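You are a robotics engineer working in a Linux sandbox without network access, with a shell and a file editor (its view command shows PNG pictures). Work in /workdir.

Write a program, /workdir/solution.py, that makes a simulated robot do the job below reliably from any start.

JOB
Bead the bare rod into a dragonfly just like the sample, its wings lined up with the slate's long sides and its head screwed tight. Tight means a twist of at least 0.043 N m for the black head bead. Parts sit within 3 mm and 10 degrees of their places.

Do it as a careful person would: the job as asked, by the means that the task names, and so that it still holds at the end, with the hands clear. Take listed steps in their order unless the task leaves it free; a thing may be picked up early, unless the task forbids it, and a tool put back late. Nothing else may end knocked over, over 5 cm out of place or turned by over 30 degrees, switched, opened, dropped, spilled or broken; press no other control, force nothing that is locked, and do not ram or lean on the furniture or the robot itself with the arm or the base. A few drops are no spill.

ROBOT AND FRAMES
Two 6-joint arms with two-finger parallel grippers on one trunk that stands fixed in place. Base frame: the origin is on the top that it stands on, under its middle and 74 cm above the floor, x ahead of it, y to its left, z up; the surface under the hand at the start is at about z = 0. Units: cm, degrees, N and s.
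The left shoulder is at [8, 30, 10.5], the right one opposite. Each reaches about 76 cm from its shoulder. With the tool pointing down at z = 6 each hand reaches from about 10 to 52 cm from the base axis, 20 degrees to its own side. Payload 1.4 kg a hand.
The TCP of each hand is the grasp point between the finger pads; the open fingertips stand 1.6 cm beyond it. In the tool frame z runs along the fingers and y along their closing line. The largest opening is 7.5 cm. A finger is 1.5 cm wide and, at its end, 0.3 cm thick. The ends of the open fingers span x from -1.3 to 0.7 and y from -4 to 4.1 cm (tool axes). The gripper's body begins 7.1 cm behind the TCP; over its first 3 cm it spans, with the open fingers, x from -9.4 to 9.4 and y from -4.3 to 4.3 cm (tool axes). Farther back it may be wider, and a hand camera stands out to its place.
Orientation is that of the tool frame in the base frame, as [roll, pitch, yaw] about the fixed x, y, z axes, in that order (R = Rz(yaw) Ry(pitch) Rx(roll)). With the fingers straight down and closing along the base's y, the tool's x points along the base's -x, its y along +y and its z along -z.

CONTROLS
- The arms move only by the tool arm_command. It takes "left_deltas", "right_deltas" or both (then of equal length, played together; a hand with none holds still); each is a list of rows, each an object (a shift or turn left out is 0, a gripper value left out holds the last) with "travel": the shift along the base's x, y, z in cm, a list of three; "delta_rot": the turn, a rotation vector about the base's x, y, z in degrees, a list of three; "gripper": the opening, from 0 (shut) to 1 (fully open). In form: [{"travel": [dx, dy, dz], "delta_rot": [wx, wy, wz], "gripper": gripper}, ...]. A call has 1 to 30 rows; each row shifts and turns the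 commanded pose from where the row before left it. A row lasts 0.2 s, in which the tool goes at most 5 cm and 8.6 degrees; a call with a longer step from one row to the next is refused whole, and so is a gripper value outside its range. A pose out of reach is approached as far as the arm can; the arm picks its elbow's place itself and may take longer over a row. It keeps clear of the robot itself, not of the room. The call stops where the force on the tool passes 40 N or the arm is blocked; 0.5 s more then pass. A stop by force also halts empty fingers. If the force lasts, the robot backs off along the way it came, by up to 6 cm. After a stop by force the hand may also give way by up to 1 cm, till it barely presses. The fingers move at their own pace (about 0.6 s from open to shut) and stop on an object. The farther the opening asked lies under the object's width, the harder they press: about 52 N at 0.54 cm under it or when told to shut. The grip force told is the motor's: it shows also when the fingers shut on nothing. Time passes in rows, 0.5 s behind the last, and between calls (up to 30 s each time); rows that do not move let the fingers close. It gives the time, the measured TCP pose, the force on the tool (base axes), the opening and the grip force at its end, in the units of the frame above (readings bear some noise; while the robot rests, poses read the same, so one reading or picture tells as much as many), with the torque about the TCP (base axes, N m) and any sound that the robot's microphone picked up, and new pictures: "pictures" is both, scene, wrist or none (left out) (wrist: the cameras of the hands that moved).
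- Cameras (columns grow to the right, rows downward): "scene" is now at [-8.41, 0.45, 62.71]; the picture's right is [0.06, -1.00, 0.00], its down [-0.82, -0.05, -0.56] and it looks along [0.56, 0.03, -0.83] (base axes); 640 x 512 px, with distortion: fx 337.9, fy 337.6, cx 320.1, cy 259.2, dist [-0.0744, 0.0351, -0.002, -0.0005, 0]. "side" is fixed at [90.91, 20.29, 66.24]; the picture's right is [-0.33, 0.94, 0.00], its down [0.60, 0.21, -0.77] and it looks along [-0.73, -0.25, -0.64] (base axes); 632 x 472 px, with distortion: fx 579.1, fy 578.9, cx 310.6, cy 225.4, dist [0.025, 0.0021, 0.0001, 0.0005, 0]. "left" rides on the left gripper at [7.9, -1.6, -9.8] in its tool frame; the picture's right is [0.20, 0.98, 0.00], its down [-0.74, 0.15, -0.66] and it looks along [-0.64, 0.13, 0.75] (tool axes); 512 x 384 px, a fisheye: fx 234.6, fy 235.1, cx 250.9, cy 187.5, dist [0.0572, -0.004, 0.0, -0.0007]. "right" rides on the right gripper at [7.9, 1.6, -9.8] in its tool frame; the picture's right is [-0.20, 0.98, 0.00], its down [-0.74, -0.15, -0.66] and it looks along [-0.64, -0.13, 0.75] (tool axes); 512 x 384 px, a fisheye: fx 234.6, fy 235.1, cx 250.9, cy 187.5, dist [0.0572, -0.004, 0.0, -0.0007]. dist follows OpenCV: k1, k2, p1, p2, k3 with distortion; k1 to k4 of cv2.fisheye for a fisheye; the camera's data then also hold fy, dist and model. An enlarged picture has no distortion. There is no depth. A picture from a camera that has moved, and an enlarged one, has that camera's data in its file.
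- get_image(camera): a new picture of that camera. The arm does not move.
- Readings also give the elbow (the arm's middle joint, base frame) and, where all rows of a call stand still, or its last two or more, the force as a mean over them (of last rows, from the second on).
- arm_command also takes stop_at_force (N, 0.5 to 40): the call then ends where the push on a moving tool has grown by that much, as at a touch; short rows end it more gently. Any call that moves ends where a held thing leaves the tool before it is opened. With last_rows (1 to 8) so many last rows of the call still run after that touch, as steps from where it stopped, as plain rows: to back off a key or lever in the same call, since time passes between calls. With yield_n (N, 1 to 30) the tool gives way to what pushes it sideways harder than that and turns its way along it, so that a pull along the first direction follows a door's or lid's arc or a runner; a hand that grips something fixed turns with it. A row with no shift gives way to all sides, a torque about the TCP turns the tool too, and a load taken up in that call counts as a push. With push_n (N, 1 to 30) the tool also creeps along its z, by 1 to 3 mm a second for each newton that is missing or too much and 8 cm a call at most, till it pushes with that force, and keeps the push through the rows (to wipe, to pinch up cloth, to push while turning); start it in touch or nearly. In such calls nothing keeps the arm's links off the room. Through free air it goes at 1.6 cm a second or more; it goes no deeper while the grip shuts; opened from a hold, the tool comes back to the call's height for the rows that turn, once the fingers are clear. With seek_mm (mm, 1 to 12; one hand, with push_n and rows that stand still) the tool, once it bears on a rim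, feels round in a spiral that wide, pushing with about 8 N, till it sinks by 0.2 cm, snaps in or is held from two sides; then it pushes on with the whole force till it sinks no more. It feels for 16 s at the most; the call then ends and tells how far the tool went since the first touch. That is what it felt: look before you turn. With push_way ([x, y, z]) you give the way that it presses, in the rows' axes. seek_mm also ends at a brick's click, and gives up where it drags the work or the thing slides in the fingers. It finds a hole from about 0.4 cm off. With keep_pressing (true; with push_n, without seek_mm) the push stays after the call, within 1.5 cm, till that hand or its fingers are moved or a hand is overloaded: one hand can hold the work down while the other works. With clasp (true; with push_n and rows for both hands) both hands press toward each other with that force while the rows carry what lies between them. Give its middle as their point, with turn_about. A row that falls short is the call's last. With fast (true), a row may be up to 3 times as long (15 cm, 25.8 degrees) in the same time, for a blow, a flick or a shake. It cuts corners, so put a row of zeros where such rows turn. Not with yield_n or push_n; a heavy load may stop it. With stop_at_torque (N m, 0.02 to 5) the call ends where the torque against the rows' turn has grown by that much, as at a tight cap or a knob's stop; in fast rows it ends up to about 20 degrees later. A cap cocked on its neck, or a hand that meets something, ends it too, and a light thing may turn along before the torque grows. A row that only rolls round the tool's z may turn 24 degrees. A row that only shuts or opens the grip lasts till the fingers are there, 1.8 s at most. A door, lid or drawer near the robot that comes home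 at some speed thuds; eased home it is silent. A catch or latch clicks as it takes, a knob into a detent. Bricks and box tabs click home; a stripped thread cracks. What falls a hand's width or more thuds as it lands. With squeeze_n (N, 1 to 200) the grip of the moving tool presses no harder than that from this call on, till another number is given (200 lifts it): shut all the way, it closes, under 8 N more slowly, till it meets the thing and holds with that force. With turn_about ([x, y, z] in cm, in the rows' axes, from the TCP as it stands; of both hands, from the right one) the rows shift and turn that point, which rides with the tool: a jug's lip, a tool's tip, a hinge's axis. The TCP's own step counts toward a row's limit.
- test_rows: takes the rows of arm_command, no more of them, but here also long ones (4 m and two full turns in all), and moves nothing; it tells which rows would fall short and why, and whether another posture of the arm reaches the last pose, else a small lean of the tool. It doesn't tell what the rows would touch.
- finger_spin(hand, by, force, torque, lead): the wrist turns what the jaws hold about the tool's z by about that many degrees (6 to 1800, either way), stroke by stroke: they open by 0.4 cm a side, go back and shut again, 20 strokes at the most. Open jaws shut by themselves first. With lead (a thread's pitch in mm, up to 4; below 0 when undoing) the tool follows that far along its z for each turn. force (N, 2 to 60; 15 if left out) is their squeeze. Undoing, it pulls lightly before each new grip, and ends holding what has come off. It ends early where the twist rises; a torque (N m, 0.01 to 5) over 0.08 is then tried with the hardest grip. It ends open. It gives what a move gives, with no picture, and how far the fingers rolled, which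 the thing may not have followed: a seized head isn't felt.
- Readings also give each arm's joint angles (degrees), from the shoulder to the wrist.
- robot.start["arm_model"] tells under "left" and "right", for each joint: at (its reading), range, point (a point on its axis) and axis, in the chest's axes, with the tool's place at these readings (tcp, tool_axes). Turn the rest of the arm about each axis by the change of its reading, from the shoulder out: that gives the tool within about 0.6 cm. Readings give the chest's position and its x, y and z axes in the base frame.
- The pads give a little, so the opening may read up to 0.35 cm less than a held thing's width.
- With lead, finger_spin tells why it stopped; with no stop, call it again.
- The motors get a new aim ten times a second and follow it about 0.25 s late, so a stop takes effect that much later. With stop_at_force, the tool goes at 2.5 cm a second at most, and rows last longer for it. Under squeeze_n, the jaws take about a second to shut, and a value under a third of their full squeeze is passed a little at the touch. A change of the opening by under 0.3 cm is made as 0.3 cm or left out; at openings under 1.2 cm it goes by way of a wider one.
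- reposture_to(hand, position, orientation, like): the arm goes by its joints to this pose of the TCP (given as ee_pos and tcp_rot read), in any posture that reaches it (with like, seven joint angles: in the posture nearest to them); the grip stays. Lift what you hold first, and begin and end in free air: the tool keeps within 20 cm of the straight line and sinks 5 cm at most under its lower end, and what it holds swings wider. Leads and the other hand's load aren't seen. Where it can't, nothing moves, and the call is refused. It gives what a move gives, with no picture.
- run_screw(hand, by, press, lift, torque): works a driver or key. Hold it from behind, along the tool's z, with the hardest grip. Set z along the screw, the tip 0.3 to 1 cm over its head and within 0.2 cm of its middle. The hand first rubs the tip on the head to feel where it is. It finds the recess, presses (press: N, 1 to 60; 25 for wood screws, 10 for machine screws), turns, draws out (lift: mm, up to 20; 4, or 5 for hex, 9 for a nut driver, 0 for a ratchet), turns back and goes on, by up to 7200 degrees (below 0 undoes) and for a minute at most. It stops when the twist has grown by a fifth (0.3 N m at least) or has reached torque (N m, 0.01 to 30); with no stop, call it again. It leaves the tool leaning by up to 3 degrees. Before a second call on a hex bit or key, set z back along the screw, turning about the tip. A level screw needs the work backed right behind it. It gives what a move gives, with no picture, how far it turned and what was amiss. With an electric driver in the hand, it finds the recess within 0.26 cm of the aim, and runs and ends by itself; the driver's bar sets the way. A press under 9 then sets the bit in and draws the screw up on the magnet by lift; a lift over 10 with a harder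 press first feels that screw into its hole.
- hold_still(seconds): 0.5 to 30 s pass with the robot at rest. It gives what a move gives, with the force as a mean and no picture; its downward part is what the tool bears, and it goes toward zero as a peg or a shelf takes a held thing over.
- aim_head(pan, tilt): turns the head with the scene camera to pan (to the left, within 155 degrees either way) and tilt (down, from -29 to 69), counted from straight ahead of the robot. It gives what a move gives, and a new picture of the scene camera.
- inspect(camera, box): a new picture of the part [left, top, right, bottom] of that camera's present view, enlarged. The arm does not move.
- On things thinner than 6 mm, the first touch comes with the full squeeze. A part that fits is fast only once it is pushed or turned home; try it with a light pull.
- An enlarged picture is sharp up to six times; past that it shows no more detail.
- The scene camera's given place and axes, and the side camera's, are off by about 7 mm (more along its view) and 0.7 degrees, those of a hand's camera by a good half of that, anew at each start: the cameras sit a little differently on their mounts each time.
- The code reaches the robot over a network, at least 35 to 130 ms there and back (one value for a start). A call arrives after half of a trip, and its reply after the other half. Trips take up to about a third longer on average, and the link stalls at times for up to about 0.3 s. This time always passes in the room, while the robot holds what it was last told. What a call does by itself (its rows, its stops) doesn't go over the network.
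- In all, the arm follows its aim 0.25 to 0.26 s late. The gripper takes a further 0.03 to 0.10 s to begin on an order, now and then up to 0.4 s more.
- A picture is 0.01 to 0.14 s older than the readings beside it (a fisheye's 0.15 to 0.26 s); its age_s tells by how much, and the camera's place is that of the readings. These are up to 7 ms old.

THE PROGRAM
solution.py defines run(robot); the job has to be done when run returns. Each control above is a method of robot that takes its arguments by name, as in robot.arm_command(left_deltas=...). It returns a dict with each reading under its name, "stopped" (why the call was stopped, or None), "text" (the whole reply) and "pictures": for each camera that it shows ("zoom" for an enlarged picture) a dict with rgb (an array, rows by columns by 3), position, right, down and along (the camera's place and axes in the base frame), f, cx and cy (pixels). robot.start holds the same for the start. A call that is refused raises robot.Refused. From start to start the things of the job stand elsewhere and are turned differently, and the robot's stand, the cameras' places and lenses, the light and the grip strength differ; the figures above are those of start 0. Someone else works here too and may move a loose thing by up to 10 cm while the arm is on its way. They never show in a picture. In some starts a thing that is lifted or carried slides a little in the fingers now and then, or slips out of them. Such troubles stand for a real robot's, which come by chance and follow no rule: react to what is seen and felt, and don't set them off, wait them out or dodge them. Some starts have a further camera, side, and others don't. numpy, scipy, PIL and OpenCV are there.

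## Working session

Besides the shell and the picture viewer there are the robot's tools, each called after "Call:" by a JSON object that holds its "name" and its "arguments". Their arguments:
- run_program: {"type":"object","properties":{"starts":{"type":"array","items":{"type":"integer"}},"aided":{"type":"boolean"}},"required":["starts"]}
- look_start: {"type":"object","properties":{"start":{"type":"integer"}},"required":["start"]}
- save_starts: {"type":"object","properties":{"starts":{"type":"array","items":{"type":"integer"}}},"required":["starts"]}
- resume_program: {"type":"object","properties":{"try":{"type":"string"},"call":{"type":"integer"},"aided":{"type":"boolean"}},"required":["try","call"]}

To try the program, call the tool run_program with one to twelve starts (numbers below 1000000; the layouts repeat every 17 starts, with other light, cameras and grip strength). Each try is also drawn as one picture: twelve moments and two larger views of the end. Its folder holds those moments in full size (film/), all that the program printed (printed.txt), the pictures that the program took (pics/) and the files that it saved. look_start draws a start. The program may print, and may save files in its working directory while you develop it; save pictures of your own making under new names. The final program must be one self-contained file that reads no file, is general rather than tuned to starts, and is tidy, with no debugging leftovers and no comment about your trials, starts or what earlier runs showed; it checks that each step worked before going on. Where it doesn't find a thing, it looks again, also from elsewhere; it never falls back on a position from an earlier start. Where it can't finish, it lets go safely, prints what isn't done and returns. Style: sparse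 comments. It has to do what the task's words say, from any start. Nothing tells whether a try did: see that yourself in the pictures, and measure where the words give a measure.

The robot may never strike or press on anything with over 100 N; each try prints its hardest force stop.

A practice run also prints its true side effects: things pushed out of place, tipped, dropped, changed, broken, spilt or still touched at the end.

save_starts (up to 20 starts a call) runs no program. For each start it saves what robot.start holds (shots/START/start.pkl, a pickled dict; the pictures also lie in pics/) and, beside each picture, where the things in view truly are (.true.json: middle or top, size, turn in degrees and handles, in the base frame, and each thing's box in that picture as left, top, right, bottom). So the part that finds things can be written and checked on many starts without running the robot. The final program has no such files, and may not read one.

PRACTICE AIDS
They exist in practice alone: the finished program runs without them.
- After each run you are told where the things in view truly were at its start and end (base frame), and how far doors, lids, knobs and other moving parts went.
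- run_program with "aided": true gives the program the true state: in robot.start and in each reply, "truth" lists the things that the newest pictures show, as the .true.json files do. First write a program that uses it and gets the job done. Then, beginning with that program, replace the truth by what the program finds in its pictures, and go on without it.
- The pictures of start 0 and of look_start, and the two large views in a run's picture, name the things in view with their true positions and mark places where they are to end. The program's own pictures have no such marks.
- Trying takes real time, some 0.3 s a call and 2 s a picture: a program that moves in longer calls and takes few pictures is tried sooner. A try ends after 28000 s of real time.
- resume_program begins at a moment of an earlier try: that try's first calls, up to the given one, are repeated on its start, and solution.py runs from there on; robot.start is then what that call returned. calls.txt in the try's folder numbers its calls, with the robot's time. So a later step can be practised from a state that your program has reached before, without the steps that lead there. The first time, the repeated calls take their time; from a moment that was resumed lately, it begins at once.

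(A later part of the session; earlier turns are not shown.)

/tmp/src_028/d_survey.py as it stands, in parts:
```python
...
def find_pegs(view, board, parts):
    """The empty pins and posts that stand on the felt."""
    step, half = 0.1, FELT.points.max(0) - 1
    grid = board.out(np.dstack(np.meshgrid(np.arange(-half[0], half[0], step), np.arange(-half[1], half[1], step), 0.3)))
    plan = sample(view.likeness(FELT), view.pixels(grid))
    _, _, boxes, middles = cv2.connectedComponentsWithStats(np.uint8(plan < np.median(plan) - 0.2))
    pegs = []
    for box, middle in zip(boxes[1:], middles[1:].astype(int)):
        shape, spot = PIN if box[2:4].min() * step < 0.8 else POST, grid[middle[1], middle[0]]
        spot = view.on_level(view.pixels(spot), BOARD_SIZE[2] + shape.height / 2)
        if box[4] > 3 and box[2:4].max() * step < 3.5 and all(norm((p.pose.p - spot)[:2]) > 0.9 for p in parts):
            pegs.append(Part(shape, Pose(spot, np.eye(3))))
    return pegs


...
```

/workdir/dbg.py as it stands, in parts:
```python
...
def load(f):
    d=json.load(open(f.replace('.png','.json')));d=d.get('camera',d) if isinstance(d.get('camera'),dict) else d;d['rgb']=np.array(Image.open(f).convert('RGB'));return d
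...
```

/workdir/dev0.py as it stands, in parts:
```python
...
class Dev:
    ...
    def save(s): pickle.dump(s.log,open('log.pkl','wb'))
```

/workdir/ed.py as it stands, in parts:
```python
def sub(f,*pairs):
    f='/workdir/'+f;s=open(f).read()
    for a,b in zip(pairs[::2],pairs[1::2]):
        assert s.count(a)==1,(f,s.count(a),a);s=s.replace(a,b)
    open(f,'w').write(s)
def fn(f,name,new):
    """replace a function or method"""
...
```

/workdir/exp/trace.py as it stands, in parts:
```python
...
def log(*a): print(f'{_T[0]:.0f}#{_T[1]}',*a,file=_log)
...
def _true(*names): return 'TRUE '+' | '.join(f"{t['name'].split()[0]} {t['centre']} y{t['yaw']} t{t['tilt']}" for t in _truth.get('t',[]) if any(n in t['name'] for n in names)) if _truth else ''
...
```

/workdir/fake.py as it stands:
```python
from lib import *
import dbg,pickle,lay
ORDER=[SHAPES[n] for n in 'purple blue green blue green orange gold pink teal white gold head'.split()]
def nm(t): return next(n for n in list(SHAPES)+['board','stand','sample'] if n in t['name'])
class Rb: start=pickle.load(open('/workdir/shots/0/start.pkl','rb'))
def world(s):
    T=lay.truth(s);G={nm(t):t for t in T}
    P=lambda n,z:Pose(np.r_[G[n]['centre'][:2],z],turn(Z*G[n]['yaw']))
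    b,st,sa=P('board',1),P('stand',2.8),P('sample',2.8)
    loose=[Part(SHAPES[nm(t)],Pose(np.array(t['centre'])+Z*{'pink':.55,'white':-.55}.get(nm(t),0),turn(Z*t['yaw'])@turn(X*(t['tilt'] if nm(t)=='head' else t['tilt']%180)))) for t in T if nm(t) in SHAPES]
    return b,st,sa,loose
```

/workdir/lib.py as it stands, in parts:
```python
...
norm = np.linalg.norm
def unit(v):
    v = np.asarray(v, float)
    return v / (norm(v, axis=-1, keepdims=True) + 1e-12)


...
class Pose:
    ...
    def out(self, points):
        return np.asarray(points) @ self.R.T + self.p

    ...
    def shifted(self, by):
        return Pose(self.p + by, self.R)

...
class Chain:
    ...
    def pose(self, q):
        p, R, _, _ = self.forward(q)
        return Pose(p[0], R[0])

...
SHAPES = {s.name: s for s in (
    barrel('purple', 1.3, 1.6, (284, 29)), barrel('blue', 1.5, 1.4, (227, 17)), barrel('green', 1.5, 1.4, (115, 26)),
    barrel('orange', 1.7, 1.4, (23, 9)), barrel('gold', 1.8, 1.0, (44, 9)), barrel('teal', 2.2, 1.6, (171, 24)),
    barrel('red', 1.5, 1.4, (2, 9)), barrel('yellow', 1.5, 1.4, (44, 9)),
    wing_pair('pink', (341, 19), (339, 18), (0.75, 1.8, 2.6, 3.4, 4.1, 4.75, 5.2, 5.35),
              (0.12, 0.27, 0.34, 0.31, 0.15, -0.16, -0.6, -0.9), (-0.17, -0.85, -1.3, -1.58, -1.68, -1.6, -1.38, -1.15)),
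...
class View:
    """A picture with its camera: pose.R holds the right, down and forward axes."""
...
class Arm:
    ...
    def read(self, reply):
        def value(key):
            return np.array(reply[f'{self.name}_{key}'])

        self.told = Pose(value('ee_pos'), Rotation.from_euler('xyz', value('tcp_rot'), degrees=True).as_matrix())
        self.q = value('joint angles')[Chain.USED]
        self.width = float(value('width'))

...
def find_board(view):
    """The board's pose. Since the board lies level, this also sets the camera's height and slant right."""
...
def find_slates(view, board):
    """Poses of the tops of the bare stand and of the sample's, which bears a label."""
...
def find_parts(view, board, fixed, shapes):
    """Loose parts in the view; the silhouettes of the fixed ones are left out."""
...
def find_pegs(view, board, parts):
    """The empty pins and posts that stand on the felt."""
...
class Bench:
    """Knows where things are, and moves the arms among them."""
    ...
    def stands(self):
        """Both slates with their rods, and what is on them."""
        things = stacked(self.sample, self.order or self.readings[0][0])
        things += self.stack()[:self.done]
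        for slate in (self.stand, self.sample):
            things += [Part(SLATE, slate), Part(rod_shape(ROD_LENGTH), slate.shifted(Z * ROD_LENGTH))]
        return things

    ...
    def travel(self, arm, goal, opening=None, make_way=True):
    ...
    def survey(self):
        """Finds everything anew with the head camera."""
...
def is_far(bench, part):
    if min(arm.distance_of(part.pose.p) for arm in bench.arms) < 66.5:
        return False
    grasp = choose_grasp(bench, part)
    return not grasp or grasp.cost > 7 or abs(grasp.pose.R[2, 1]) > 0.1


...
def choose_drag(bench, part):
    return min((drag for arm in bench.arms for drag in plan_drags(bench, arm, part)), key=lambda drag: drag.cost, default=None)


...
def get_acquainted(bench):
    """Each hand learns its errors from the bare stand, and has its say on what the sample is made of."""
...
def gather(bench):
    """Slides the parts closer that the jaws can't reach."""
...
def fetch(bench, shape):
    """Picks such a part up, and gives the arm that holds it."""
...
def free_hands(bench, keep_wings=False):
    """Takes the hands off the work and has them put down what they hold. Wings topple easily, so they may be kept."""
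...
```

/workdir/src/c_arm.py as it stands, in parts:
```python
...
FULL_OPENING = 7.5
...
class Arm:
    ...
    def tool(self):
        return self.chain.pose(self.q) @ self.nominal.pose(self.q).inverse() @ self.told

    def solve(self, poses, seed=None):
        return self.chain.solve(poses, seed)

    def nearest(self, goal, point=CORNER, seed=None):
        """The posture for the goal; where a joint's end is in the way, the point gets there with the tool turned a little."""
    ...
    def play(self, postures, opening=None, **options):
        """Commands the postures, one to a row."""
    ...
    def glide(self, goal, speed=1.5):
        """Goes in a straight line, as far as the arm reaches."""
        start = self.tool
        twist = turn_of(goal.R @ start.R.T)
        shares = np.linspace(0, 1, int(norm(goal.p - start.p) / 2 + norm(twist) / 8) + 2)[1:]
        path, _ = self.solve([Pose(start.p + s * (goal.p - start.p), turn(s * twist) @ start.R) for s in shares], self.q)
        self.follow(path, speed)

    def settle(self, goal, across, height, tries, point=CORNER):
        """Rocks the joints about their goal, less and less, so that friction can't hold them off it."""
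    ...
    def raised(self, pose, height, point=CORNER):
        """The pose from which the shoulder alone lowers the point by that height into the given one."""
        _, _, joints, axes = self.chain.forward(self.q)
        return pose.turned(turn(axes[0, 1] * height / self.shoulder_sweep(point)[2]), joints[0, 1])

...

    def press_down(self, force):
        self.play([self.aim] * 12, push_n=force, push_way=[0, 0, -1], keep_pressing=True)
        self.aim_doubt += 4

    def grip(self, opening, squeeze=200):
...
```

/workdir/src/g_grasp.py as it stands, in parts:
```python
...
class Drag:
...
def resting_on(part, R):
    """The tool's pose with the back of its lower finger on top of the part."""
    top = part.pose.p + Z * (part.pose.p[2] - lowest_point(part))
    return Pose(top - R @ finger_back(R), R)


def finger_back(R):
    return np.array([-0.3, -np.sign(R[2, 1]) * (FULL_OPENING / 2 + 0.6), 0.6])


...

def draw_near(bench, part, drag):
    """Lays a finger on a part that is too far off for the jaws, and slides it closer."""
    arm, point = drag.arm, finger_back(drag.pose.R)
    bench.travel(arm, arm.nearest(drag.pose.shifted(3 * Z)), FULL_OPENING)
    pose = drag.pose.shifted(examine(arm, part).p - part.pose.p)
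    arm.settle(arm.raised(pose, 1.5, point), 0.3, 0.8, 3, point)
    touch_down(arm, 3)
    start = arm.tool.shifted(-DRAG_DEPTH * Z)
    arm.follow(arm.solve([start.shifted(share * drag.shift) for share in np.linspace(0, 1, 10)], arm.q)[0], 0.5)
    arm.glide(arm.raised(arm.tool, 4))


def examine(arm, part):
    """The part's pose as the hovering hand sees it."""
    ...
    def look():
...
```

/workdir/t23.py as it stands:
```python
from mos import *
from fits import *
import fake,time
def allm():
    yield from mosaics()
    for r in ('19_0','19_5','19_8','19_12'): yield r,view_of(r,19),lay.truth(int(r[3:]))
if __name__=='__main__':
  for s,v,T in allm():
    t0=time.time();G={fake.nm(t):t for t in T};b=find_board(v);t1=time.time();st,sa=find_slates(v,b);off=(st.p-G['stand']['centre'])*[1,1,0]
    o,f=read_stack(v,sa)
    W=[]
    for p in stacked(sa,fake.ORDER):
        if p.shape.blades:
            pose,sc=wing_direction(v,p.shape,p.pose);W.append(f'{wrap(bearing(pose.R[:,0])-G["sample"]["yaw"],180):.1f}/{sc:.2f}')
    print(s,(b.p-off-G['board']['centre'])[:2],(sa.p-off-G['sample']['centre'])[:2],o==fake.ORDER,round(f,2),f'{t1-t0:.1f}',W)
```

```bash
cd /workdir; for s in 2 19 36; do grep -v -e survey -e find_tip -e acquain runs/029_start$s/log.txt | cut -c1-190; done; cat show.py; rm -f v/m.png; python show.py 29_2:30-43 29_19:30-40 29_36:29-38
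```

```text
28#27 TILT 68
28#27 choose_grasp  gold[71.76  3.24  0.37]z[ 0. -0.  1.]x-0s1.10 -> G(44.3 l gold az23 t49 sl-32 w2.8) 
28#27 choose_drag  gold[71.76  3.24  0.37]z[ 0. -0.  1.]x-0s1.10 -> D(67.7 r [72.68  3.87  5.13]z[ 0.88  0.3  -0.37]x109 [ -1.88 -17.9    0.  ]) 
40#31 examine R gold[71.76  3.24  0.37]z[ 0. -0.  1.]x-0s1.10 -> [72.26  4.49  2.01]z[-0.05  0.03  1.  ]x0 TRUE gold [27.4, 3.3, 1.5] y-46.0 t0 | gold [71.3, 4.5, 0.5] y-130.0 t180
45#33 above [72.39  4.4   3.77] [-6.7 -3.  -0.3] 7.5 TRUE gold [27.4, 3.3, 1.5] y-46.0 t0 | gold [71.3, 4.5, 0.5] y-130.0 t180
46#34 sink r 0.40 b0.00 got 0.03 r76 touch_down
48#35 sink r 0.40 b0.30 got 0.89 r76 touch_down
49#36 sink r 0.40 b0.30 got 0.22 r76 touch_down
50#37 sink r 0.40 b0.30 got 0.30 r76 touch_down
52#38 sink r 0.40 b0.30 got -0.01 r76 touch_down
52#38 touch_down R 3 -> True 
52#39 down [72.4   4.35  2.36] [-2.9 -2.1 -0.2] 7.5 TRUE gold [27.4, 3.3, 1.5] y-46.0 t0 | gold [71.4, 4.5, 0.6] y-130.0 t175
61#42 end [ 70.64 -13.26   1.4 ] [ 5.3  0.8 -0.6] 7.5 TRUE gold [27.4, 3.3, 1.5] y-46.0 t0 | gold [70.1, -3.4, 0.5] y-120.0 t180
63#43 end
28#27 TILT 58
28#27 choose_grasp  gold[71.36  5.28  0.55]z[ 0. -0.  1.]x-0s1.08 -> G(31.7 l gold az36 t45 sl-31 w2.8) 
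28#27 choose_drag  gold[71.36  5.28  0.55]z[ 0. -0.  1.]x-0s1.08 -> D(73.9 l [72.3   4.82  5.17]z[ 0.79 -0.3  -0.53]x69 [-0.78 -4.43  0.  ]) 
43#31 examine L gold[71.36  5.28  0.55]z[ 0. -0.  1.]x-0s1.08 -> [71.09  5.29  0.85]z[-0.02  0.04  1.  ]x-0 TRUE gold [27.4, 3.3, 1.5] y-46.0 t0 | gold [71.3, 4.5, 0.5] y-130.0 t180
53#34 above [71.43  5.31  3.15] [-2.4  0.4 -1.2] 7.51 TRUE gold [27.4, 3.3, 1.5] y-46.0 t0 | gold [71.2, 4.6, 0.5] y-130.0 t180
54#35 sink l 0.40 b0.00 got -0.02 r71 touch_down
56#36 sink l 0.40 b0.30 got -0.16 r71 touch_down
56#36 touch_down L 3 -> True 
56#37 down [71.49  5.37  3.33] [-6.6  3.3 -1.1] 7.51 TRUE gold [27.4, 3.3, 1.5] y-46.0 t0 | gold [71.2, 4.6, 0.5] y-130.0 t180
59#39 end [70.96  1.05  4.23] [-7.9  5.8 -0.5] 7.51 TRUE gold [27.4, 3.3, 1.5] y-46.0 t0 | gold [71.2, 4.6, 0.5] y-130.0 t180
62#40 end
29#27 TILT 58
29#27 choose_grasp  gold[71.39  4.54  0.63]z[-0. -0.  1.]x0s1.08 -> G(32.0 l gold az34 t49 sl-32 w2.8) 
29#27 choose_drag  gold[71.39  4.54  0.63]z[-0. -0.  1.]x0s1.08 -> D(74.0 l [72.33  4.07  5.26]z[ 0.79 -0.31 -0.53]x69 [-0.73 -2.91  0.  ]) 
41#30 examine L gold[71.39  4.54  0.63]z[-0. -0.  1.]x0s1.08 -> [71.07  5.08  0.95]z[-0.03  0.04  1.  ]x-0 TRUE gold [27.4, 3.3, 1.5] y-46.0 t0 | gold [71.3, 4.5, 0.5] y-130.0 t180
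46#32 above [71.2   4.86  3.03] [-3.   0.8 -2. ] 7.5 TRUE gold [27.4, 3.3, 1.5] y-46.0 t0 | gold [71.3, 4.5, 0.5] y-130.0 t180
47#33 sink l 0.40 b0.00 got 0.14 r71 touch_down
49#34 sink l 0.40 b0.30 got 0.02 r71 touch_down
49#34 touch_down L 3 -> True 
49#35 down [71.17  4.92  2.88] [ 1.1 -1.3  0.3] 7.5 TRUE gold [27.4, 3.3, 1.5] y-46.0 t0 | gold [71.3, 4.5, 0.5] y-130.0 t180
52#37 end [70.62  2.29  3.5 ] [ 1.7 -0.8 -0.1] 7.5 TRUE gold [27.4, 3.3, 1.5] y-46.0 t0 | gold [71.3, 4.5, 0.5] y-130.0 t180
55#38 end
import sys,glob,dbg,numpy as np
from PIL import Image
ims=[]
for arg in sys.argv[1:]:
    run,calls=arg.split(':');n,s=run.split('_');d=f'/workdir/runs/{int(n):03d}_start{s}'
    for c in calls.split(','):
        a,_,b=c.partition('-')
        for k in range(int(a),int(b or a)+1): ims+=[np.array(Image.open(f)) for f in sorted(glob.glob(f'{d}/dbg/{k:04d}_*'))]
ims=ims[:20];dbg.tile(ims,4 if len(ims)<13 else 5,360 if len(ims)<13 else 310)
```

View /workdir/v/m.png

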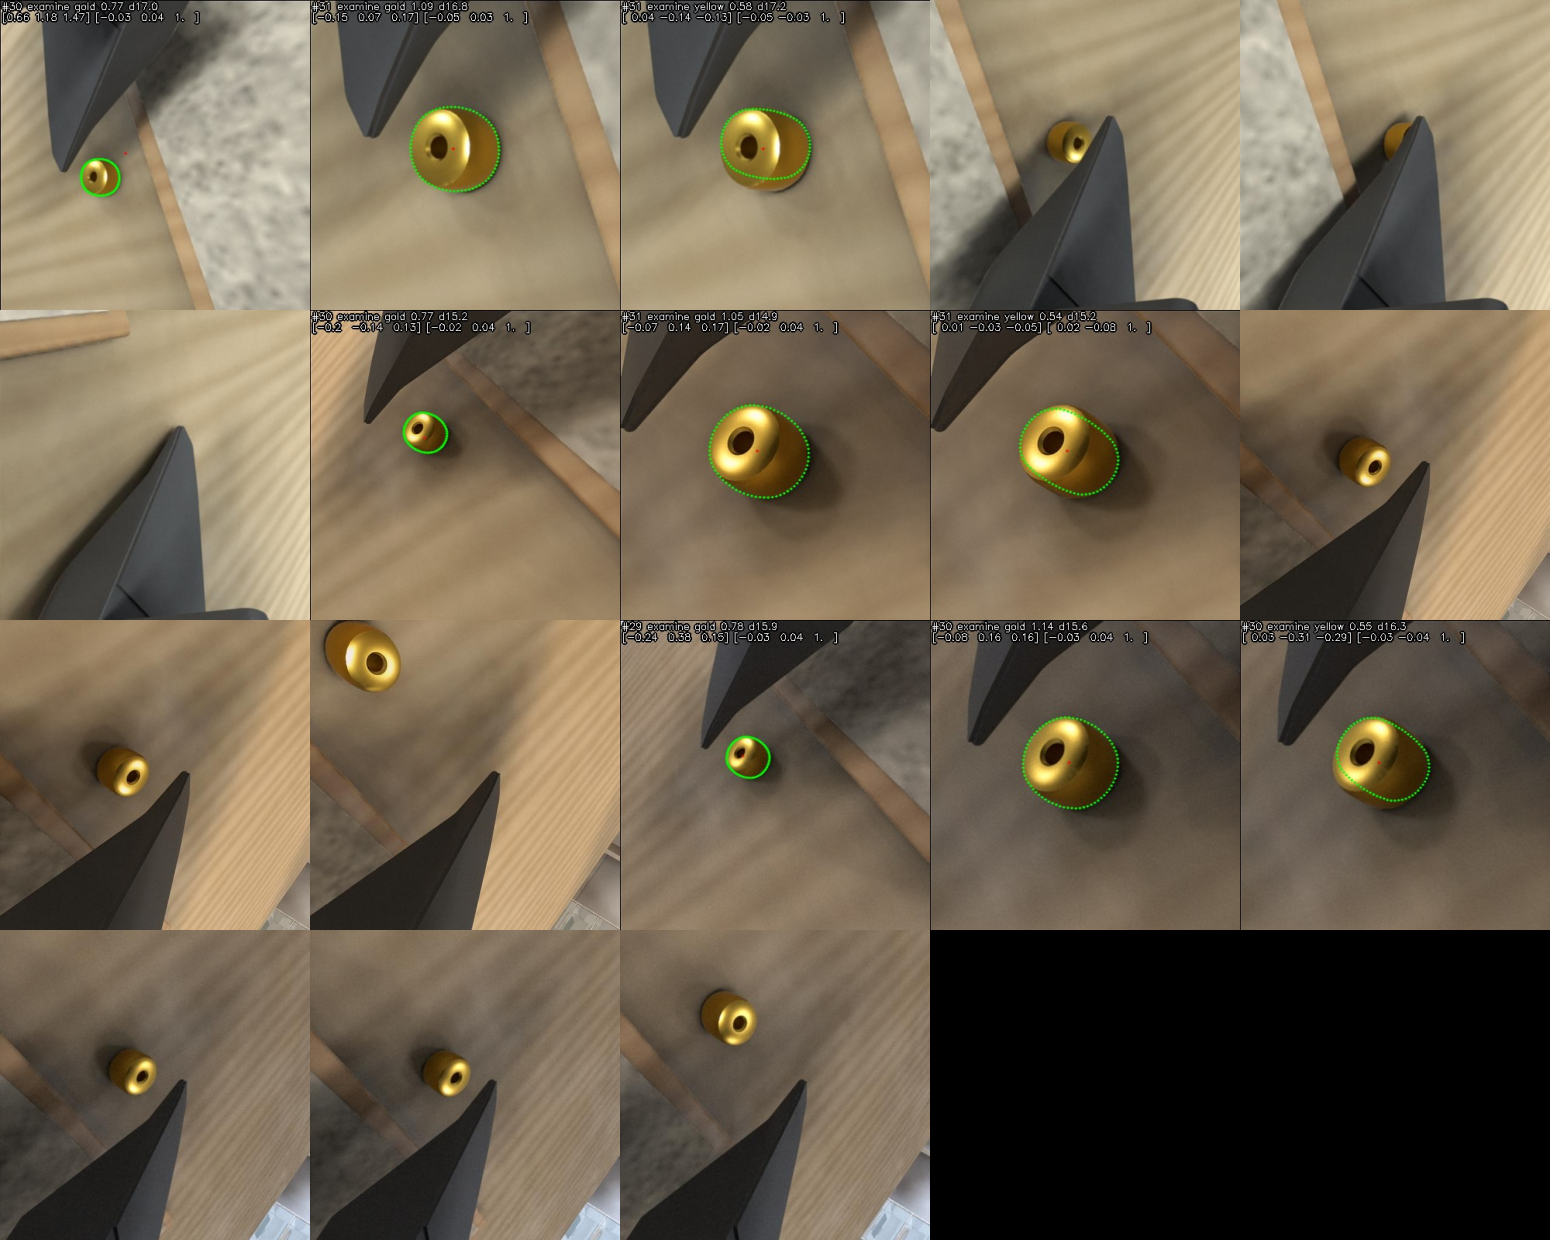

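```bash
cd /workdir && cat t28.py | head -20; cat > t46.py <<'E'
from fake import *
import glob,sys
B=Bench(Rb);np.set_printoptions(linewidth=200,suppress=True,precision=1)
for s in sys.argv[1:]:
    f=max(glob.glob(f'runs/029_start{s}/dbg/raw*.pkl'),key=lambda f:len(open(f,'rb').read()))
    j,ff,c,p,R,_=pickle.load(open(f,'rb'));view=View({'rgb':cv2.imdecode(j,1)[...,::-1],'f':ff[0],'cx':c[0],'cy':c[1]},Pose(p,R))
    B.board=find_board(view);B.stand,B.sample=find_slates(view,B.board);B.order=ORDER
    B.parts=find_parts(view,B.board,B.stands(),SHAPES.values());B.pegs=find_pegs(view,B.board,B.parts)
    p=[p for p in B.parts if p.shape in ORDER and is_far(B,p)]
    print(s,[(x.shape.name,x.pose.p,round(x.score,2)) for x in p],[(x.shape.name,x.pose.p) for x in B.pegs if x.pose.p[0]>55])
    for x in p:
      c=choose_drag(B,x);print(c and (c.cost,c.arm.name,c.shift))
E
OMP_NUM_THREADS=1 python t46.py 16 33 50 19 36
```

```text
"""survey check on all mosaics: python t28.py k n"""
from t23 import *
import sys,re
def more():
    for f in sorted(glob.glob('/workdir/runs/0[2-9]*/dbg/raw19.pkl')):
        n,s=re.findall(r'runs/(\d+)_start(\d+)',f)[0]
        if int(n)>20 and s not in seen: seen.add(s);yield f'{n}_{s}',view_of(f'{n}_{s}',19),lay.truth(int(s)%17)
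seen=set()
import itertools
k,n=map(int,sys.argv[1:3])
for i,(s,v,T) in enumerate(itertools.chain(allm(),more())):
    if i%n!=k:continue
    G={fake.nm(t):t for t in T};b=find_board(v);st,sa=find_slates(v,b);off=(st.p-G['stand']['centre'])*[1,1,0]
    o,f=read_stack(v,sa)
    B=Bench(fake.Rb);B.stand,B.sample,B.order=st,sa,fake.ORDER
    P=find_parts(v,b,B.stands(),SHAPES.values());out=[];used=set()
    for t in T:
        if fake.nm(t) in SHAPES:
            c=[p for p in P if p.shape.name==fake.nm(t) and norm((p.pose.p-off-t['centre'])[:2])<1.3]
            if not c:out.append(f'MISS {fake.nm(t)}{t["centre"][:2]}');continue
16 [('gold', array([69.1, -1.4,  1.5]), np.float64(1.17))] [('pin', array([58.4, -1.7,  1.3])), ('post', array([67.6, -1.5,  2. ])), ('pin', array([61.7,  3.7,  1.3])), ('post', array([67.4, 17.6,  2. ]))]
None
33 [('gold', array([69. , -2. ,  1.6]), np.float64(1.1))] [('pin', array([58.4, -2.1,  1.3])), ('post', array([67.6, -2. ,  1.9])), ('pin', array([61.7,  3.3,  1.3])), ('post', array([67.6, 17.2,  2. ]))]
None
50 [('gold', array([69.5, -1.4,  1.6]), np.float64(1.12))] [('pin', array([58.9, -1.7,  1.3])), ('post', array([68.1, -1.4,  2. ])), ('pin', array([62.2,  3.7,  1.3])), ('post', array([68. , 17.7,  2. ]))]
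None
19 [('gold', array([71.4,  5.3,  0.5]), np.float64(1.08))] [('pin', array([56.6, -0.9,  1.3])), ('pin', array([59.5,  4.6,  1.3])), ('post', array([64.2, 18.4,  2. ]))]
(np.float64(69.68931771550994), 'right', array([ -0.6, -18. ,   0. ]))
36 [('gold', array([71.4,  4.5,  0.6]), np.float64(1.08))] [('pin', array([56.5, -1.5,  1.3])), ('pin', array([59.5,  4. ,  1.3])), ('post', array([64.5, 17.9,  2. ]))]
(np.float64(69.02386448428781), 'right', array([ -0.6, -18. ,   0. ]))
```

```bash
cd /workdir && cat > /tmp/e6.py <<'E'
from ed import *
sub('src/d_survey.py','''        if box[4] > 3 and box[2:4].max() * step < 3.5 and all(norm((p.pose.p - spot)[:2]) > 0.9 for p in parts):
''','''        taken = any(norm(np.cross(p.pose.p - spot, unit(spot - view.pose.p))) < p.shape.radius + 0.2 for p in parts)
        if box[4] > 3 and box[2:4].max() * step < 3.5 and not taken:
''')
fn('src/g_grasp.py','draw_near','''def draw_near(bench, part, drag):
    """Lays a finger on a part that is too far off for the jaws, and slides it closer."""
    arm, point = drag.arm, finger_back(drag.pose.R)
    bench.travel(arm, arm.nearest(drag.pose.shifted(3.5 * Z)), FULL_OPENING)
    pose = drag.pose.shifted(examine(arm, part).p - part.pose.p)
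    arm.settle(arm.raised(pose, 2, point), 0.3, 0.8, 3, point)
    path, _ = arm.solve([arm.tool.shifted(share * drag.shift) for share in np.linspace(0, 1, 30)], arm.q)
    arm.press_down(2)
    arm.press_down(2, arm.aim + path - path[0])
    arm.glide(arm.raised(arm.tool, 4))
''')
fn('src/g_grasp.py','finger_back','''def finger_back(R):
    return np.array([-0.5, -np.sign(R[2, 1]) * (FULL_OPENING / 2 + 0.7), 0.3])
''')
sub('src/g_grasp.py','''    path, _ = arm.solve([arm.tool.shifted(share * drag.shift) for share in np.linspace(0, 1, 30)], arm.q)
    arm.press_down(2)
    arm.press_down(2, arm.aim + path - path[0])
''','''    arm.press_down(2)
    arm.press_down(2, drag.shift, 30)
''')
sub('src/c_arm.py','''    def press_down(self, force):
        self.play([self.aim] * 12, push_n=force, push_way=[0, 0, -1], keep_pressing=True)
        self.aim_doubt += 4
''','''    def press_down(self, force, shift=0, rows=12):
        start = self.chain.pose(self.aim)
        path, _ = self.solve([start.shifted(share * shift) for share in np.linspace(0, 1, rows)], self.aim)
        self.play(path if np.any(shift) else [self.aim] * rows, push_n=force, push_way=[0, 0, -1], keep_pressing=True)
        self.aim, self.aim_doubt = self.q.copy(), self.aim_doubt + 4
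''')
E
PYTHONPATH=. python /tmp/e6.py; cat > exp/drag.py <<'E'
_pd=Arm.press_down
def _p(arm,*a):
    _pd(arm,*a);point=finger_back(arm.tool.R)
    v=arm.look(arm.tool.out(point),3);Image.fromarray((v.rgb*255).astype(np.uint8)).save(f'dbg/{v.call:04d}_000.jpg')
    log('press',arm.tool.out(point),arm.force,arm.width,_true('gold'))
Arm.press_down=_p
def work(bench):
    free_hands(bench);bench.survey()
    if not bench.order:get_acquainted(bench)
    gather(bench)
    arm=fetch(bench,SHAPES['gold'])
def succeeds(b,s):
    try:s(b)
    except Exception as e:print(repr(e))
    return True
E
python build.py exp/trace.py exp/drag.py; OMP_NUM_THREADS=1 python t46.py 16 33 50 19 36
```

```text
16 [('gold', array([69.1, -1.4,  1.5]), np.float64(1.17))] [('pin', array([58.4, -1.7,  1.3])), ('pin', array([61.7,  3.7,  1.3])), ('post', array([67.4, 17.6,  2. ]))]
(np.float64(67.47541542134805), 'right', array([-2.2, -5.6,  0. ]))
33 [('gold', array([69. , -2. ,  1.6]), np.float64(1.1))] [('pin', array([58.4, -2.1,  1.3])), ('pin', array([61.7,  3.3,  1.3])), ('post', array([67.6, 17.2,  2. ]))]
(np.float64(67.0268333975118), 'right', array([-2.6, -5.4,  0. ]))
50 [('gold', array([69.5, -1.4,  1.6]), np.float64(1.12))] [('pin', array([58.9, -1.7,  1.3])), ('pin', array([62.2,  3.7,  1.3])), ('post', array([68. , 17.7,  2. ]))]
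(np.float64(67.95428345619256), 'right', array([-5.8,  1.7,  0. ]))
19 [('gold', array([71.4,  5.3,  0.5]), np.float64(1.08))] [('pin', array([56.6, -0.9,  1.3])), ('pin', array([59.5,  4.6,  1.3])), ('post', array([64.2, 18.4,  2. ]))]
(np.float64(70.67514079164745), 'right', array([ -0.6, -18. ,   0. ]))
36 [('gold', array([71.4,  4.5,  0.6]), np.float64(1.08))] [('pin', array([56.5, -1.5,  1.3])), ('pin', array([59.5,  4. ,  1.3])), ('post', array([64.5, 17.9,  2. ]))]
(np.float64(69.49229071231473), 'right', array([ -0.6, -18. ,   0. ]))
```

Call:
{"name": "run_program", "arguments": {"starts": [2,19,36,16,33], "aided": true}}

```text
start 2: the program ran to its end; ended at 234 s after 131 calls; force stops 0; side effects: none; picture: runs/030_start2/film.png
truly, at the start (base frame, cm): slate rod stand middle [37.5, 5.5, 9.5], turned 0.0 degrees; purple bead middle [56.3, 7.4, 1.8], turned -149.0 degrees; blue bead middle [17.8, 6.9, 1.7], turned -101.0 degrees; green bead middle [17.9, -5.0, 1.7], turned 30.0 degrees; blue bead middle [37.6, -0.7, 1.7], turned -18.0 degrees; green bead middle [53.2, -5.6, 1.7], turned 130.0 degrees; orange bead middle [52.7, 8.1, 1.7], turned -111.0 degrees; gold spacer bead middle [27.4, 3.3, 1.5], turned -46.0 degrees; pink wing pair middle [38.3, 13.8, 2.2], turned 10.0 degrees; large teal bead middle [25.6, -5.5, 1.8], turned 95.0 degrees; white wing pair middle [20.5, 16.0, 3.5], turned 0.0 degrees; gold spacer bead middle [71.3, 4.5, 0.5], turned -130.0 degrees; black head bead middle [46.4, -6.9, 2.0], turned 126.0 degrees; sample dragonfly middle [54.0, 15.5, 10.2], turned 0.0 degrees; cream bead board middle [37.5, 6.5, 1.5], turned 0.0 degrees; yellow bead middle [54.0, 4.0, 1.7], turned 0.0 degrees
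truly, at the end (base frame, cm): slate rod stand middle [37.5, 5.5, 9.5], turned 0.0 degrees; purple bead middle [56.3, 7.4, 1.8], turned -149.0 degrees; blue bead middle [17.8, 6.9, 1.7], turned -101.0 degrees; green bead middle [17.9, -5.0, 1.7], turned 30.0 degrees; blue bead middle [37.6, -0.7, 1.7], turned -18.0 degrees; green bead middle [53.2, -5.6, 1.7], turned 130.0 degrees; orange bead middle [52.7, 8.1, 1.7], turned -111.0 degrees; gold spacer bead middle [27.4, 3.3, 1.5], turned -46.0 degrees; pink wing pair middle [38.3, 13.8, 2.2], turned 10.0 degrees; large teal bead middle [25.6, -5.5, 1.8], turned 95.0 degrees; white wing pair middle [20.5, 16.0, 3.5], turned 0.0 degrees; gold spacer bead middle [72.1, 5.2, 0.5], turned -130.0 degrees; black head bead middle [46.4, -6.9, 2.0], turned 126.0 degrees; red bead middle [22.0, -1.5, 1.7], turned 0.0 degrees; cream bead board middle [37.5, 6.5, 1.5], turned 0.0 degrees; sample dragonfly middle [54.0, 15.5, 10.2], turned 0.0 degrees
MemoryError((1317882481,), dtype('float64'))
The dragonfly is finished.
time [233.1, 131] done 0

start 19: the program ran to its end; ended at 258 s after 134 calls; force stops 1, the hardest at 40 N; side effects: none; picture: runs/030_start19/film.png
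truly, at the start (base frame, cm): slate rod stand middle [37.5, 5.5, 9.5], turned 0.0 degrees; purple bead middle [56.3, 7.4, 1.8], turned -149.0 degrees; blue bead middle [17.8, 6.9, 1.7], turned -101.0 degrees; green bead middle [17.9, -5.0, 1.7], turned 30.0 degrees; blue bead middle [37.6, -0.7, 1.7], turned -18.0 degrees; green bead middle [53.2, -5.6, 1.7], turned 130.0 degrees; orange bead middle [52.7, 8.1, 1.7], turned -111.0 degrees; gold spacer bead middle [27.4, 3.3, 1.5], turned -46.0 degrees; pink wing pair middle [38.3, 13.8, 2.2], turned 10.0 degrees; large teal bead middle [25.6, -5.5, 1.8], turned 95.0 degrees; white wing pair middle [20.5, 16.0, 3.5], turned 0.0 degrees; gold spacer bead middle [71.3, 4.5, 0.5], turned -130.0 degrees; black head bead middle [46.4, -6.9, 2.0], turned 126.0 degrees; sample dragonfly middle [54.0, 15.5, 10.2], turned 0.0 degrees; cream bead board middle [37.5, 6.5, 1.5], turned 0.0 degrees; yellow bead middle [54.0, 4.0, 1.7], turned 0.0 degrees
truly, at the end (base frame, cm): slate rod stand middle [37.5, 5.5, 9.5], turned 0.0 degrees; purple bead middle [56.3, 7.4, 1.8], turned -149.0 degrees; blue bead middle [17.8, 6.9, 1.7], turned -101.0 degrees; green bead middle [17.9, -5.0, 1.7], turned 30.0 degrees; blue bead middle [37.6, -0.7, 1.7], turned -18.0 degrees; green bead middle [53.2, -5.6, 1.7], turned 130.0 degrees; orange bead middle [52.7, 8.1, 1.7], turned -111.0 degrees; gold spacer bead middle [27.4, 3.3, 1.5], turned -46.0 degrees; pink wing pair middle [38.3, 13.8, 2.2], turned 10.0 degrees; large teal bead middle [25.6, -5.5, 1.8], turned 95.0 degrees; white wing pair middle [20.5, 16.0, 3.5], turned 0.0 degrees; gold spacer bead middle [72.1, 5.2, 0.5], turned -129.0 degrees; black head bead middle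 [46.4, -6.9, 2.0], turned 126.0 degrees; yellow bead middle [54.0, 4.0, 1.7], turned 0.0 degrees; sample dragonfly middle [54.0, 15.5, 10.2], turned 0.0 degrees; cream bead board middle [37.5, 6.5, 1.5], turned 0.0 degrees
Setback('the left arm was held up: stopped in row 24 (left hand): the force on the tool passed its limit at 40 N (the readings are from after the stop); the commanded pose is now the measured one')
The dragonfly is finished.
time [258.3, 134] done 0

start 36: the program ran to its end; ended at 207 s after 107 calls; force stops 0; side effects: none; picture: runs/030_start36/film.png
truly, at the start (base frame, cm): slate rod stand middle [37.5, 5.5, 9.5], turned 0.0 degrees; purple bead middle [56.3, 7.4, 1.8], turned -149.0 degrees; blue bead middle [17.8, 6.9, 1.7], turned -101.0 degrees; green bead middle [17.9, -5.0, 1.7], turned 30.0 degrees; blue bead middle [37.6, -0.7, 1.7], turned -18.0 degrees; green bead middle [53.2, -5.6, 1.7], turned 130.0 degrees; orange bead middle [52.7, 8.1, 1.7], turned -111.0 degrees; gold spacer bead middle [27.4, 3.3, 1.5], turned -46.0 degrees; pink wing pair middle [38.3, 13.8, 2.2], turned 10.0 degrees; large teal bead middle [25.6, -5.5, 1.8], turned 95.0 degrees; white wing pair middle [20.5, 16.0, 3.5], turned 0.0 degrees; gold spacer bead middle [71.3, 4.5, 0.5], turned -130.0 degrees; black head bead middle [46.4, -6.9, 2.0], turned 126.0 degrees; sample dragonfly middle [54.0, 15.5, 10.2], turned 0.0 degrees; cream bead board middle [37.5, 6.5, 1.5], turned 0.0 degrees; yellow bead middle [54.0, 4.0, 1.7], turned 0.0 degrees
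truly, at the end (base frame, cm): slate rod stand middle [37.5, 5.5, 9.5], turned 0.0 degrees; purple bead middle [56.3, 7.4, 1.8], turned -149.0 degrees; blue bead middle [17.8, 6.9, 1.7], turned -101.0 degrees; green bead middle [17.9, -5.0, 1.7], turned 30.0 degrees; blue bead middle [37.6, -0.7, 1.7], turned -18.0 degrees; green bead middle [53.2, -5.6, 1.7], turned 130.0 degrees; orange bead middle [52.7, 8.1, 1.7], turned -111.0 degrees; gold spacer bead middle [27.4, 3.3, 1.5], turned -46.0 degrees; pink wing pair middle [38.3, 13.8, 2.2], turned 10.0 degrees; large teal bead middle [25.6, -5.5, 1.8], turned 95.0 degrees; white wing pair middle [20.5, 16.0, 3.5], turned 0.0 degrees; gold spacer bead middle [71.8, 4.9, 0.5], turned -131.0 degrees; black head bead middle [46.4, -6.9, 2.0], turned 126.0 degrees; sample dragonfly middle [54.0, 15.5, 10.2], turned 0.0 degrees; yellow bead middle [54.0, 4.0, 1.7], turned 0.0 degrees; red bead middle [22.0, -1.5, 1.7], turned 0.0 degrees
Setback('the left arm was held up: out of reach')
The dragonfly is finished.
time [206.7, 107] done 0

start 16: the program ran to its end; ended at 130 s after 77 calls; force stops 0; side effects: none; picture: runs/030_start16/film.png
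truly, at the start (base frame, cm): slate rod stand middle [39.9, 6.1, 9.5], turned -3.0 degrees; purple bead middle [54.4, 9.1, 1.8], turned 5.0 degrees; blue bead middle [23.8, 7.7, 1.7], turned 54.0 degrees; green bead middle [23.2, -7.3, 0.7], turned 92.0 degrees; blue bead middle [14.1, 3.4, 1.7], turned 146.0 degrees; green bead middle [37.9, -1.2, 1.7], turned -42.0 degrees; orange bead middle [38.0, 13.4, 1.7], turned -20.0 degrees; gold spacer bead middle [48.3, 9.1, 1.5], turned 18.0 degrees; pink wing pair middle [30.7, 9.2, 2.2], turned 104.0 degrees; large teal bead middle [32.1, -3.9, 1.8], turned 69.0 degrees; white wing pair middle [23.5, 17.5, 3.5], turned -3.0 degrees; gold spacer bead middle [69.1, -1.7, 1.5], turned -39.0 degrees; black head bead middle [60.3, -8.0, 2.0], turned -163.0 degrees; sample dragonfly middle [56.9, 15.3, 10.2], turned -3.0 degrees; cream bead board middle [40.0, 7.1, 1.5], turned -3.0 degrees; yellow bead middle [56.3, 3.8, 1.7], turned -3.0 degrees
truly, at the end (base frame, cm): slate rod stand middle [40.0, 6.2, 9.5], turned -3.0 degrees; purple bead middle [54.4, 9.2, 1.8], turned 5.0 degrees; blue bead middle [23.8, 7.7, 1.7], turned 54.0 degrees; green bead middle [23.2, -7.3, 0.7], turned 92.0 degrees; blue bead middle [14.1, 3.4, 1.7], turned 146.0 degrees; green bead middle [37.9, -1.1, 1.7], turned -42.0 degrees; orange bead middle [38.0, 13.5, 1.7], turned -20.0 degrees; gold spacer bead middle [48.3, 9.2, 1.5], turned 19.0 degrees; pink wing pair middle [30.7, 9.3, 2.2], turned 105.0 degrees; large teal bead middle [32.2, -3.8, 1.8], turned 70.0 degrees; white wing pair middle [23.5, 17.5, 3.5], turned -3.0 degrees; gold spacer bead middle [68.8, -1.2, 1.8], turned -94.0 degrees; black head bead middle [58.6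, -15.1, 1.0], turned -155.0 degrees; red bead middle [24.2, 0.0, 1.7], turned -3.0 degrees; cream bead board middle [40.0, 7.2, 1.5], turned -3.0 degrees; sample dragonfly middle [57.0, 15.4, 10.2], turned -3.0 degrees
Setback('the right arm was held up: out of reach')
The dragonfly is finished.
time [130.3, 77] done 0

start 33: the program ran to its end; ended at 113 s after 67 calls; force stops 0; side effects: dfly gold is still touched; picture: runs/030_start33/film.png
truly, at the start (base frame, cm): slate rod stand middle [39.9, 6.1, 9.5], turned -3.0 degrees; purple bead middle [54.4, 9.1, 1.8], turned 5.0 degrees; blue bead middle [23.8, 7.7, 1.7], turned 54.0 degrees; green bead middle [23.2, -7.3, 0.7], turned 92.0 degrees; blue bead middle [14.1, 3.4, 1.7], turned 146.0 degrees; green bead middle [37.9, -1.2, 1.7], turned -42.0 degrees; orange bead middle [38.0, 13.4, 1.7], turned -20.0 degrees; gold spacer bead middle [48.3, 9.1, 1.5], turned 18.0 degrees; pink wing pair middle [30.7, 9.2, 2.2], turned 104.0 degrees; large teal bead middle [32.1, -3.9, 1.8], turned 69.0 degrees; white wing pair middle [23.5, 17.5, 3.5], turned -3.0 degrees; gold spacer bead middle [69.1, -1.7, 1.5], turned -39.0 degrees; black head bead middle [60.3, -8.0, 2.0], turned -163.0 degrees; sample dragonfly middle [56.9, 15.3, 10.2], turned -3.0 degrees; cream bead board middle [40.0, 7.1, 1.5], turned -3.0 degrees; yellow bead middle [56.3, 3.8, 1.7], turned -3.0 degrees
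truly, at the end (base frame, cm): slate rod stand middle [39.9, 6.1, 9.5], turned -3.0 degrees; purple bead middle [54.4, 9.1, 1.8], turned 5.0 degrees; blue bead middle [23.8, 7.7, 1.7], turned 54.0 degrees; green bead middle [23.2, -7.3, 0.7], turned 92.0 degrees; blue bead middle [14.1, 3.4, 1.7], turned 146.0 degrees; green bead middle [37.9, -1.2, 1.7], turned -42.0 degrees; orange bead middle [38.0, 13.4, 1.7], turned -20.0 degrees; gold spacer bead middle [46.8, 9.9, 4.9], turned 18.0 degrees; pink wing pair middle [30.7, 9.2, 2.2], turned 104.0 degrees; large teal bead middle [32.1, -3.9, 1.8], turned 69.0 degrees; white wing pair middle [23.5, 17.5, 3.5], turned -3.0 degrees; gold spacer bead middle [65.0, -9.9, 0.8], turned 12.0 degrees; black head bead middle [60.3, -8.0, 2.0], turned -163.0 degrees; cream bead board middle [40.0, 7.1, 1.5], turned -3.0 degrees; sample dragonfly middle [56.9, 15.3, 10.2], turned -3.0 degrees; yellow bead middle [56.3, 3.8, 1.7], turned -3.0 degrees
The dragonfly is finished.
time [112.6, 67] done 0
```

```bash
cd /workdir; for s in 2 19 16 33; do echo == $s; grep -e press -e examine -e choose_drag -e STOP -e TEXT runs/030_start$s/log.txt | sed 's/gold \[27[^|]*|//; s/gold \[48[^|]*|//; s/z\[[^]]*\]//g' | cut -c1-170 | head -9; done; rm -f v/m.png; python show.py 30_2:33-42,62-70 30_19:33-42 30_16:33-42 30_33:33-42; sed -n 34,38p runs/030_start2/calls.txt | cut -c1-300
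```

```text
== 2
29#27 choose_drag  gold[71.68  3.23  0.42]x-0s1.12 -> D(69.1 r [72.77  4.23  5.16]x113 [ -0.63 -17.99   0.  ]) 
42#31 examine R gold[71.68  3.23  0.42]x-0s1.12 -> [72.13  4.38  1.19]x1 TRUE  gold [71.3, 4.5, 0.5] y-130.0 t180
59#36 press [72.6   4.63  2.34] [5.2 2.3 0.9] 7.5 TRUE  gold [71.2, 4.5, 0.5] y-130.0 t180
65#38 press [ 72.82 -11.39   0.87] [7.1 4.3 1.8] 7.48 TRUE  gold [71.2, 4.5, 0.5] y-130.0 t180
78#54 choose_drag  gold[71.53  3.19  0.45]x0s1.08 -> D(68.8 r [72.62  4.19  5.18]x113 [ -0.63 -17.99   0.  ]) 
97#57 examine R gold[71.53  3.19  0.45]x0s1.08 -> [71.93  4.4   1.14]x-0 TRUE  gold [71.2, 4.5, 0.5] y-130.0 t180
114#62 press [72.07  4.69  1.51] [-1.6 -0.7  3. ] 7.5 TRUE  gold [71.2, 4.5, 0.5] y-130.0 t180
121#64 press [ 72.38 -11.17   0.59] [6.3 4.2 2.6] 7.45 TRUE  gold [71.2, 4.5, 0.5] y-130.0 t180
130#79 choose_drag  gold[71.54  3.24  0.45]x0s1.10 -> D(68.8 r [72.62  4.24  5.19]x113 [ -0.63 -17.99   0.  ]) 
== 19
30#27 choose_drag  gold[71.39  5.33  0.55]x0s1.08 -> D(71.3 r [72.77  5.85  5.28]x-50 [ -0.63 -17.99   0.  ]) 
41#30 examine R gold[71.39  5.33  0.55]x0s1.08 -> [72.18  4.41  1.64]x-0 TRUE  gold [71.3, 4.5, 0.5] y-130.0 t180
59#35 press [72.69  4.66  3.25] [0.1 0.3 1.9] 7.51 TRUE  gold [71.3, 4.5, 0.5] y-130.0 t180
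65#37 press [ 72.89 -10.43   1.62] [6.6 3.4 0.5] 7.47 TRUE  gold [71.3, 4.5, 0.5] y-130.0 t180
80#54 choose_drag  gold[71.4   5.31  0.55]x0s1.12 -> D(71.3 r [72.78  5.83  5.29]x-50 [ -0.63 -17.99   0.  ]) 
101#58 examine R gold[71.4   5.31  0.55]x0s1.12 -> [72.18  4.59  1.26]x-0 TRUE  gold [71.3, 4.5, 0.5] y-130.0 t180
118#63 press [72.29  4.94  1.55] [-0.3  0.2  2.1] 7.51 TRUE  gold [71.3, 4.5, 0.5] y-130.0 t180
125#65 press [72.5  -9.51  1.66] [6.3 6.3 3.2] 7.44 TRUE  gold [71.3, 4.5, 0.5] y-130.0 t180
136#81 choose_drag  gold[71.45  5.33  0.5 ]x0s1.12 -> D(71.8 r [72.84  5.84  5.24]x-50 [ -0.63 -17.99   0.  ]) 
== 16
28#27 choose_drag  gold[69.07 -1.41  1.54]x-0s1.18 -> D(67.5 r [69.62 -0.04  6.28]x138 [-5.77  1.65  0.  ]) 
38#30 examine R gold[69.07 -1.41  1.54]x-0s1.18 -> [68.62  0.04  2.35]x0 TRUE  gold [69.1, -1.7, 1.5] y-39.0 t0
47#33 press [69.01 -0.07  2.69] [ 0.5 -0.6  1.6] 7.5 TRUE  gold [69.1, -1.7, 1.5] y-39.0 t0
53#35 press [67.88  0.34  2.23] [10.8 -0.6  4.9] 7.44 TRUE  gold [68.9, -1.6, 1.5] y-43.0 t0
66#51 choose_drag  gold[68.95 -1.37  1.52]x-0s1.14 -> D(63.2 r [69.68 -0.09  6.26]x130 [-6.85 -3.05  0.  ]) 
86#54 examine R gold[68.95 -1.37  1.52]x-0s1.14 -> [68.5   0.4   2.12]x-0 TRUE  gold [69.0, -1.5, 1.5] y-43.0 t0
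103#59 press [68.05  0.6   2.32] [-0.1  0.7  2.7] 7.5 TRUE  gold [69.4, -1.5, 1.5] y-44.0 t0
110#61 press [63.96 -1.28  1.73] [8.2 3.4 3. ] 7.44 TRUE  gold [68.8, -1.2, 1.8] y-94.0 t90
119#76 choose_drag  gold[69.25 -0.97  1.53]x90s0.99 -> D(63.2 r [70.07  0.26  6.67]x127 [-6.62 -3.52  0.  ]) 
== 33
33#28 choose_drag  gold[69.06 -1.98  1.58]x-0s1.11 -> D(67.2 r [69.61 -0.61  6.32]x138 [-2.63 -5.39  0.  ]) 
45#31 examine R gold[69.06 -1.98  1.58]x-0s1.11 -> [68.58  0.07  2.35]x-0 TRUE  gold [69.1, -1.7, 1.5] y-39.0 t0
59#35 press [68.98  0.27  3.03] [1.  0.3 2.5] 7.5 TRUE  gold [69.1, -1.7, 1.5] y-39.0 t0
65#37 press [68.09 -2.78  2.01] [7.6 5.  4.6] 7.44 TRUE  gold [68.0, -4.3, 1.5] y-38.0 t2
92#55 examine L gold[48.48  9.04  1.46]x-0s1.20 -> [47.66  9.12  1.43]x1 TRUE  gold [65.0, -9.9, 0.8] y12.0 t90
34 55.7 s arm_command
35 58.6 s arm_command
36 58.7 s inspect
37 65.3 s arm_command
38 65.3 s inspect
```

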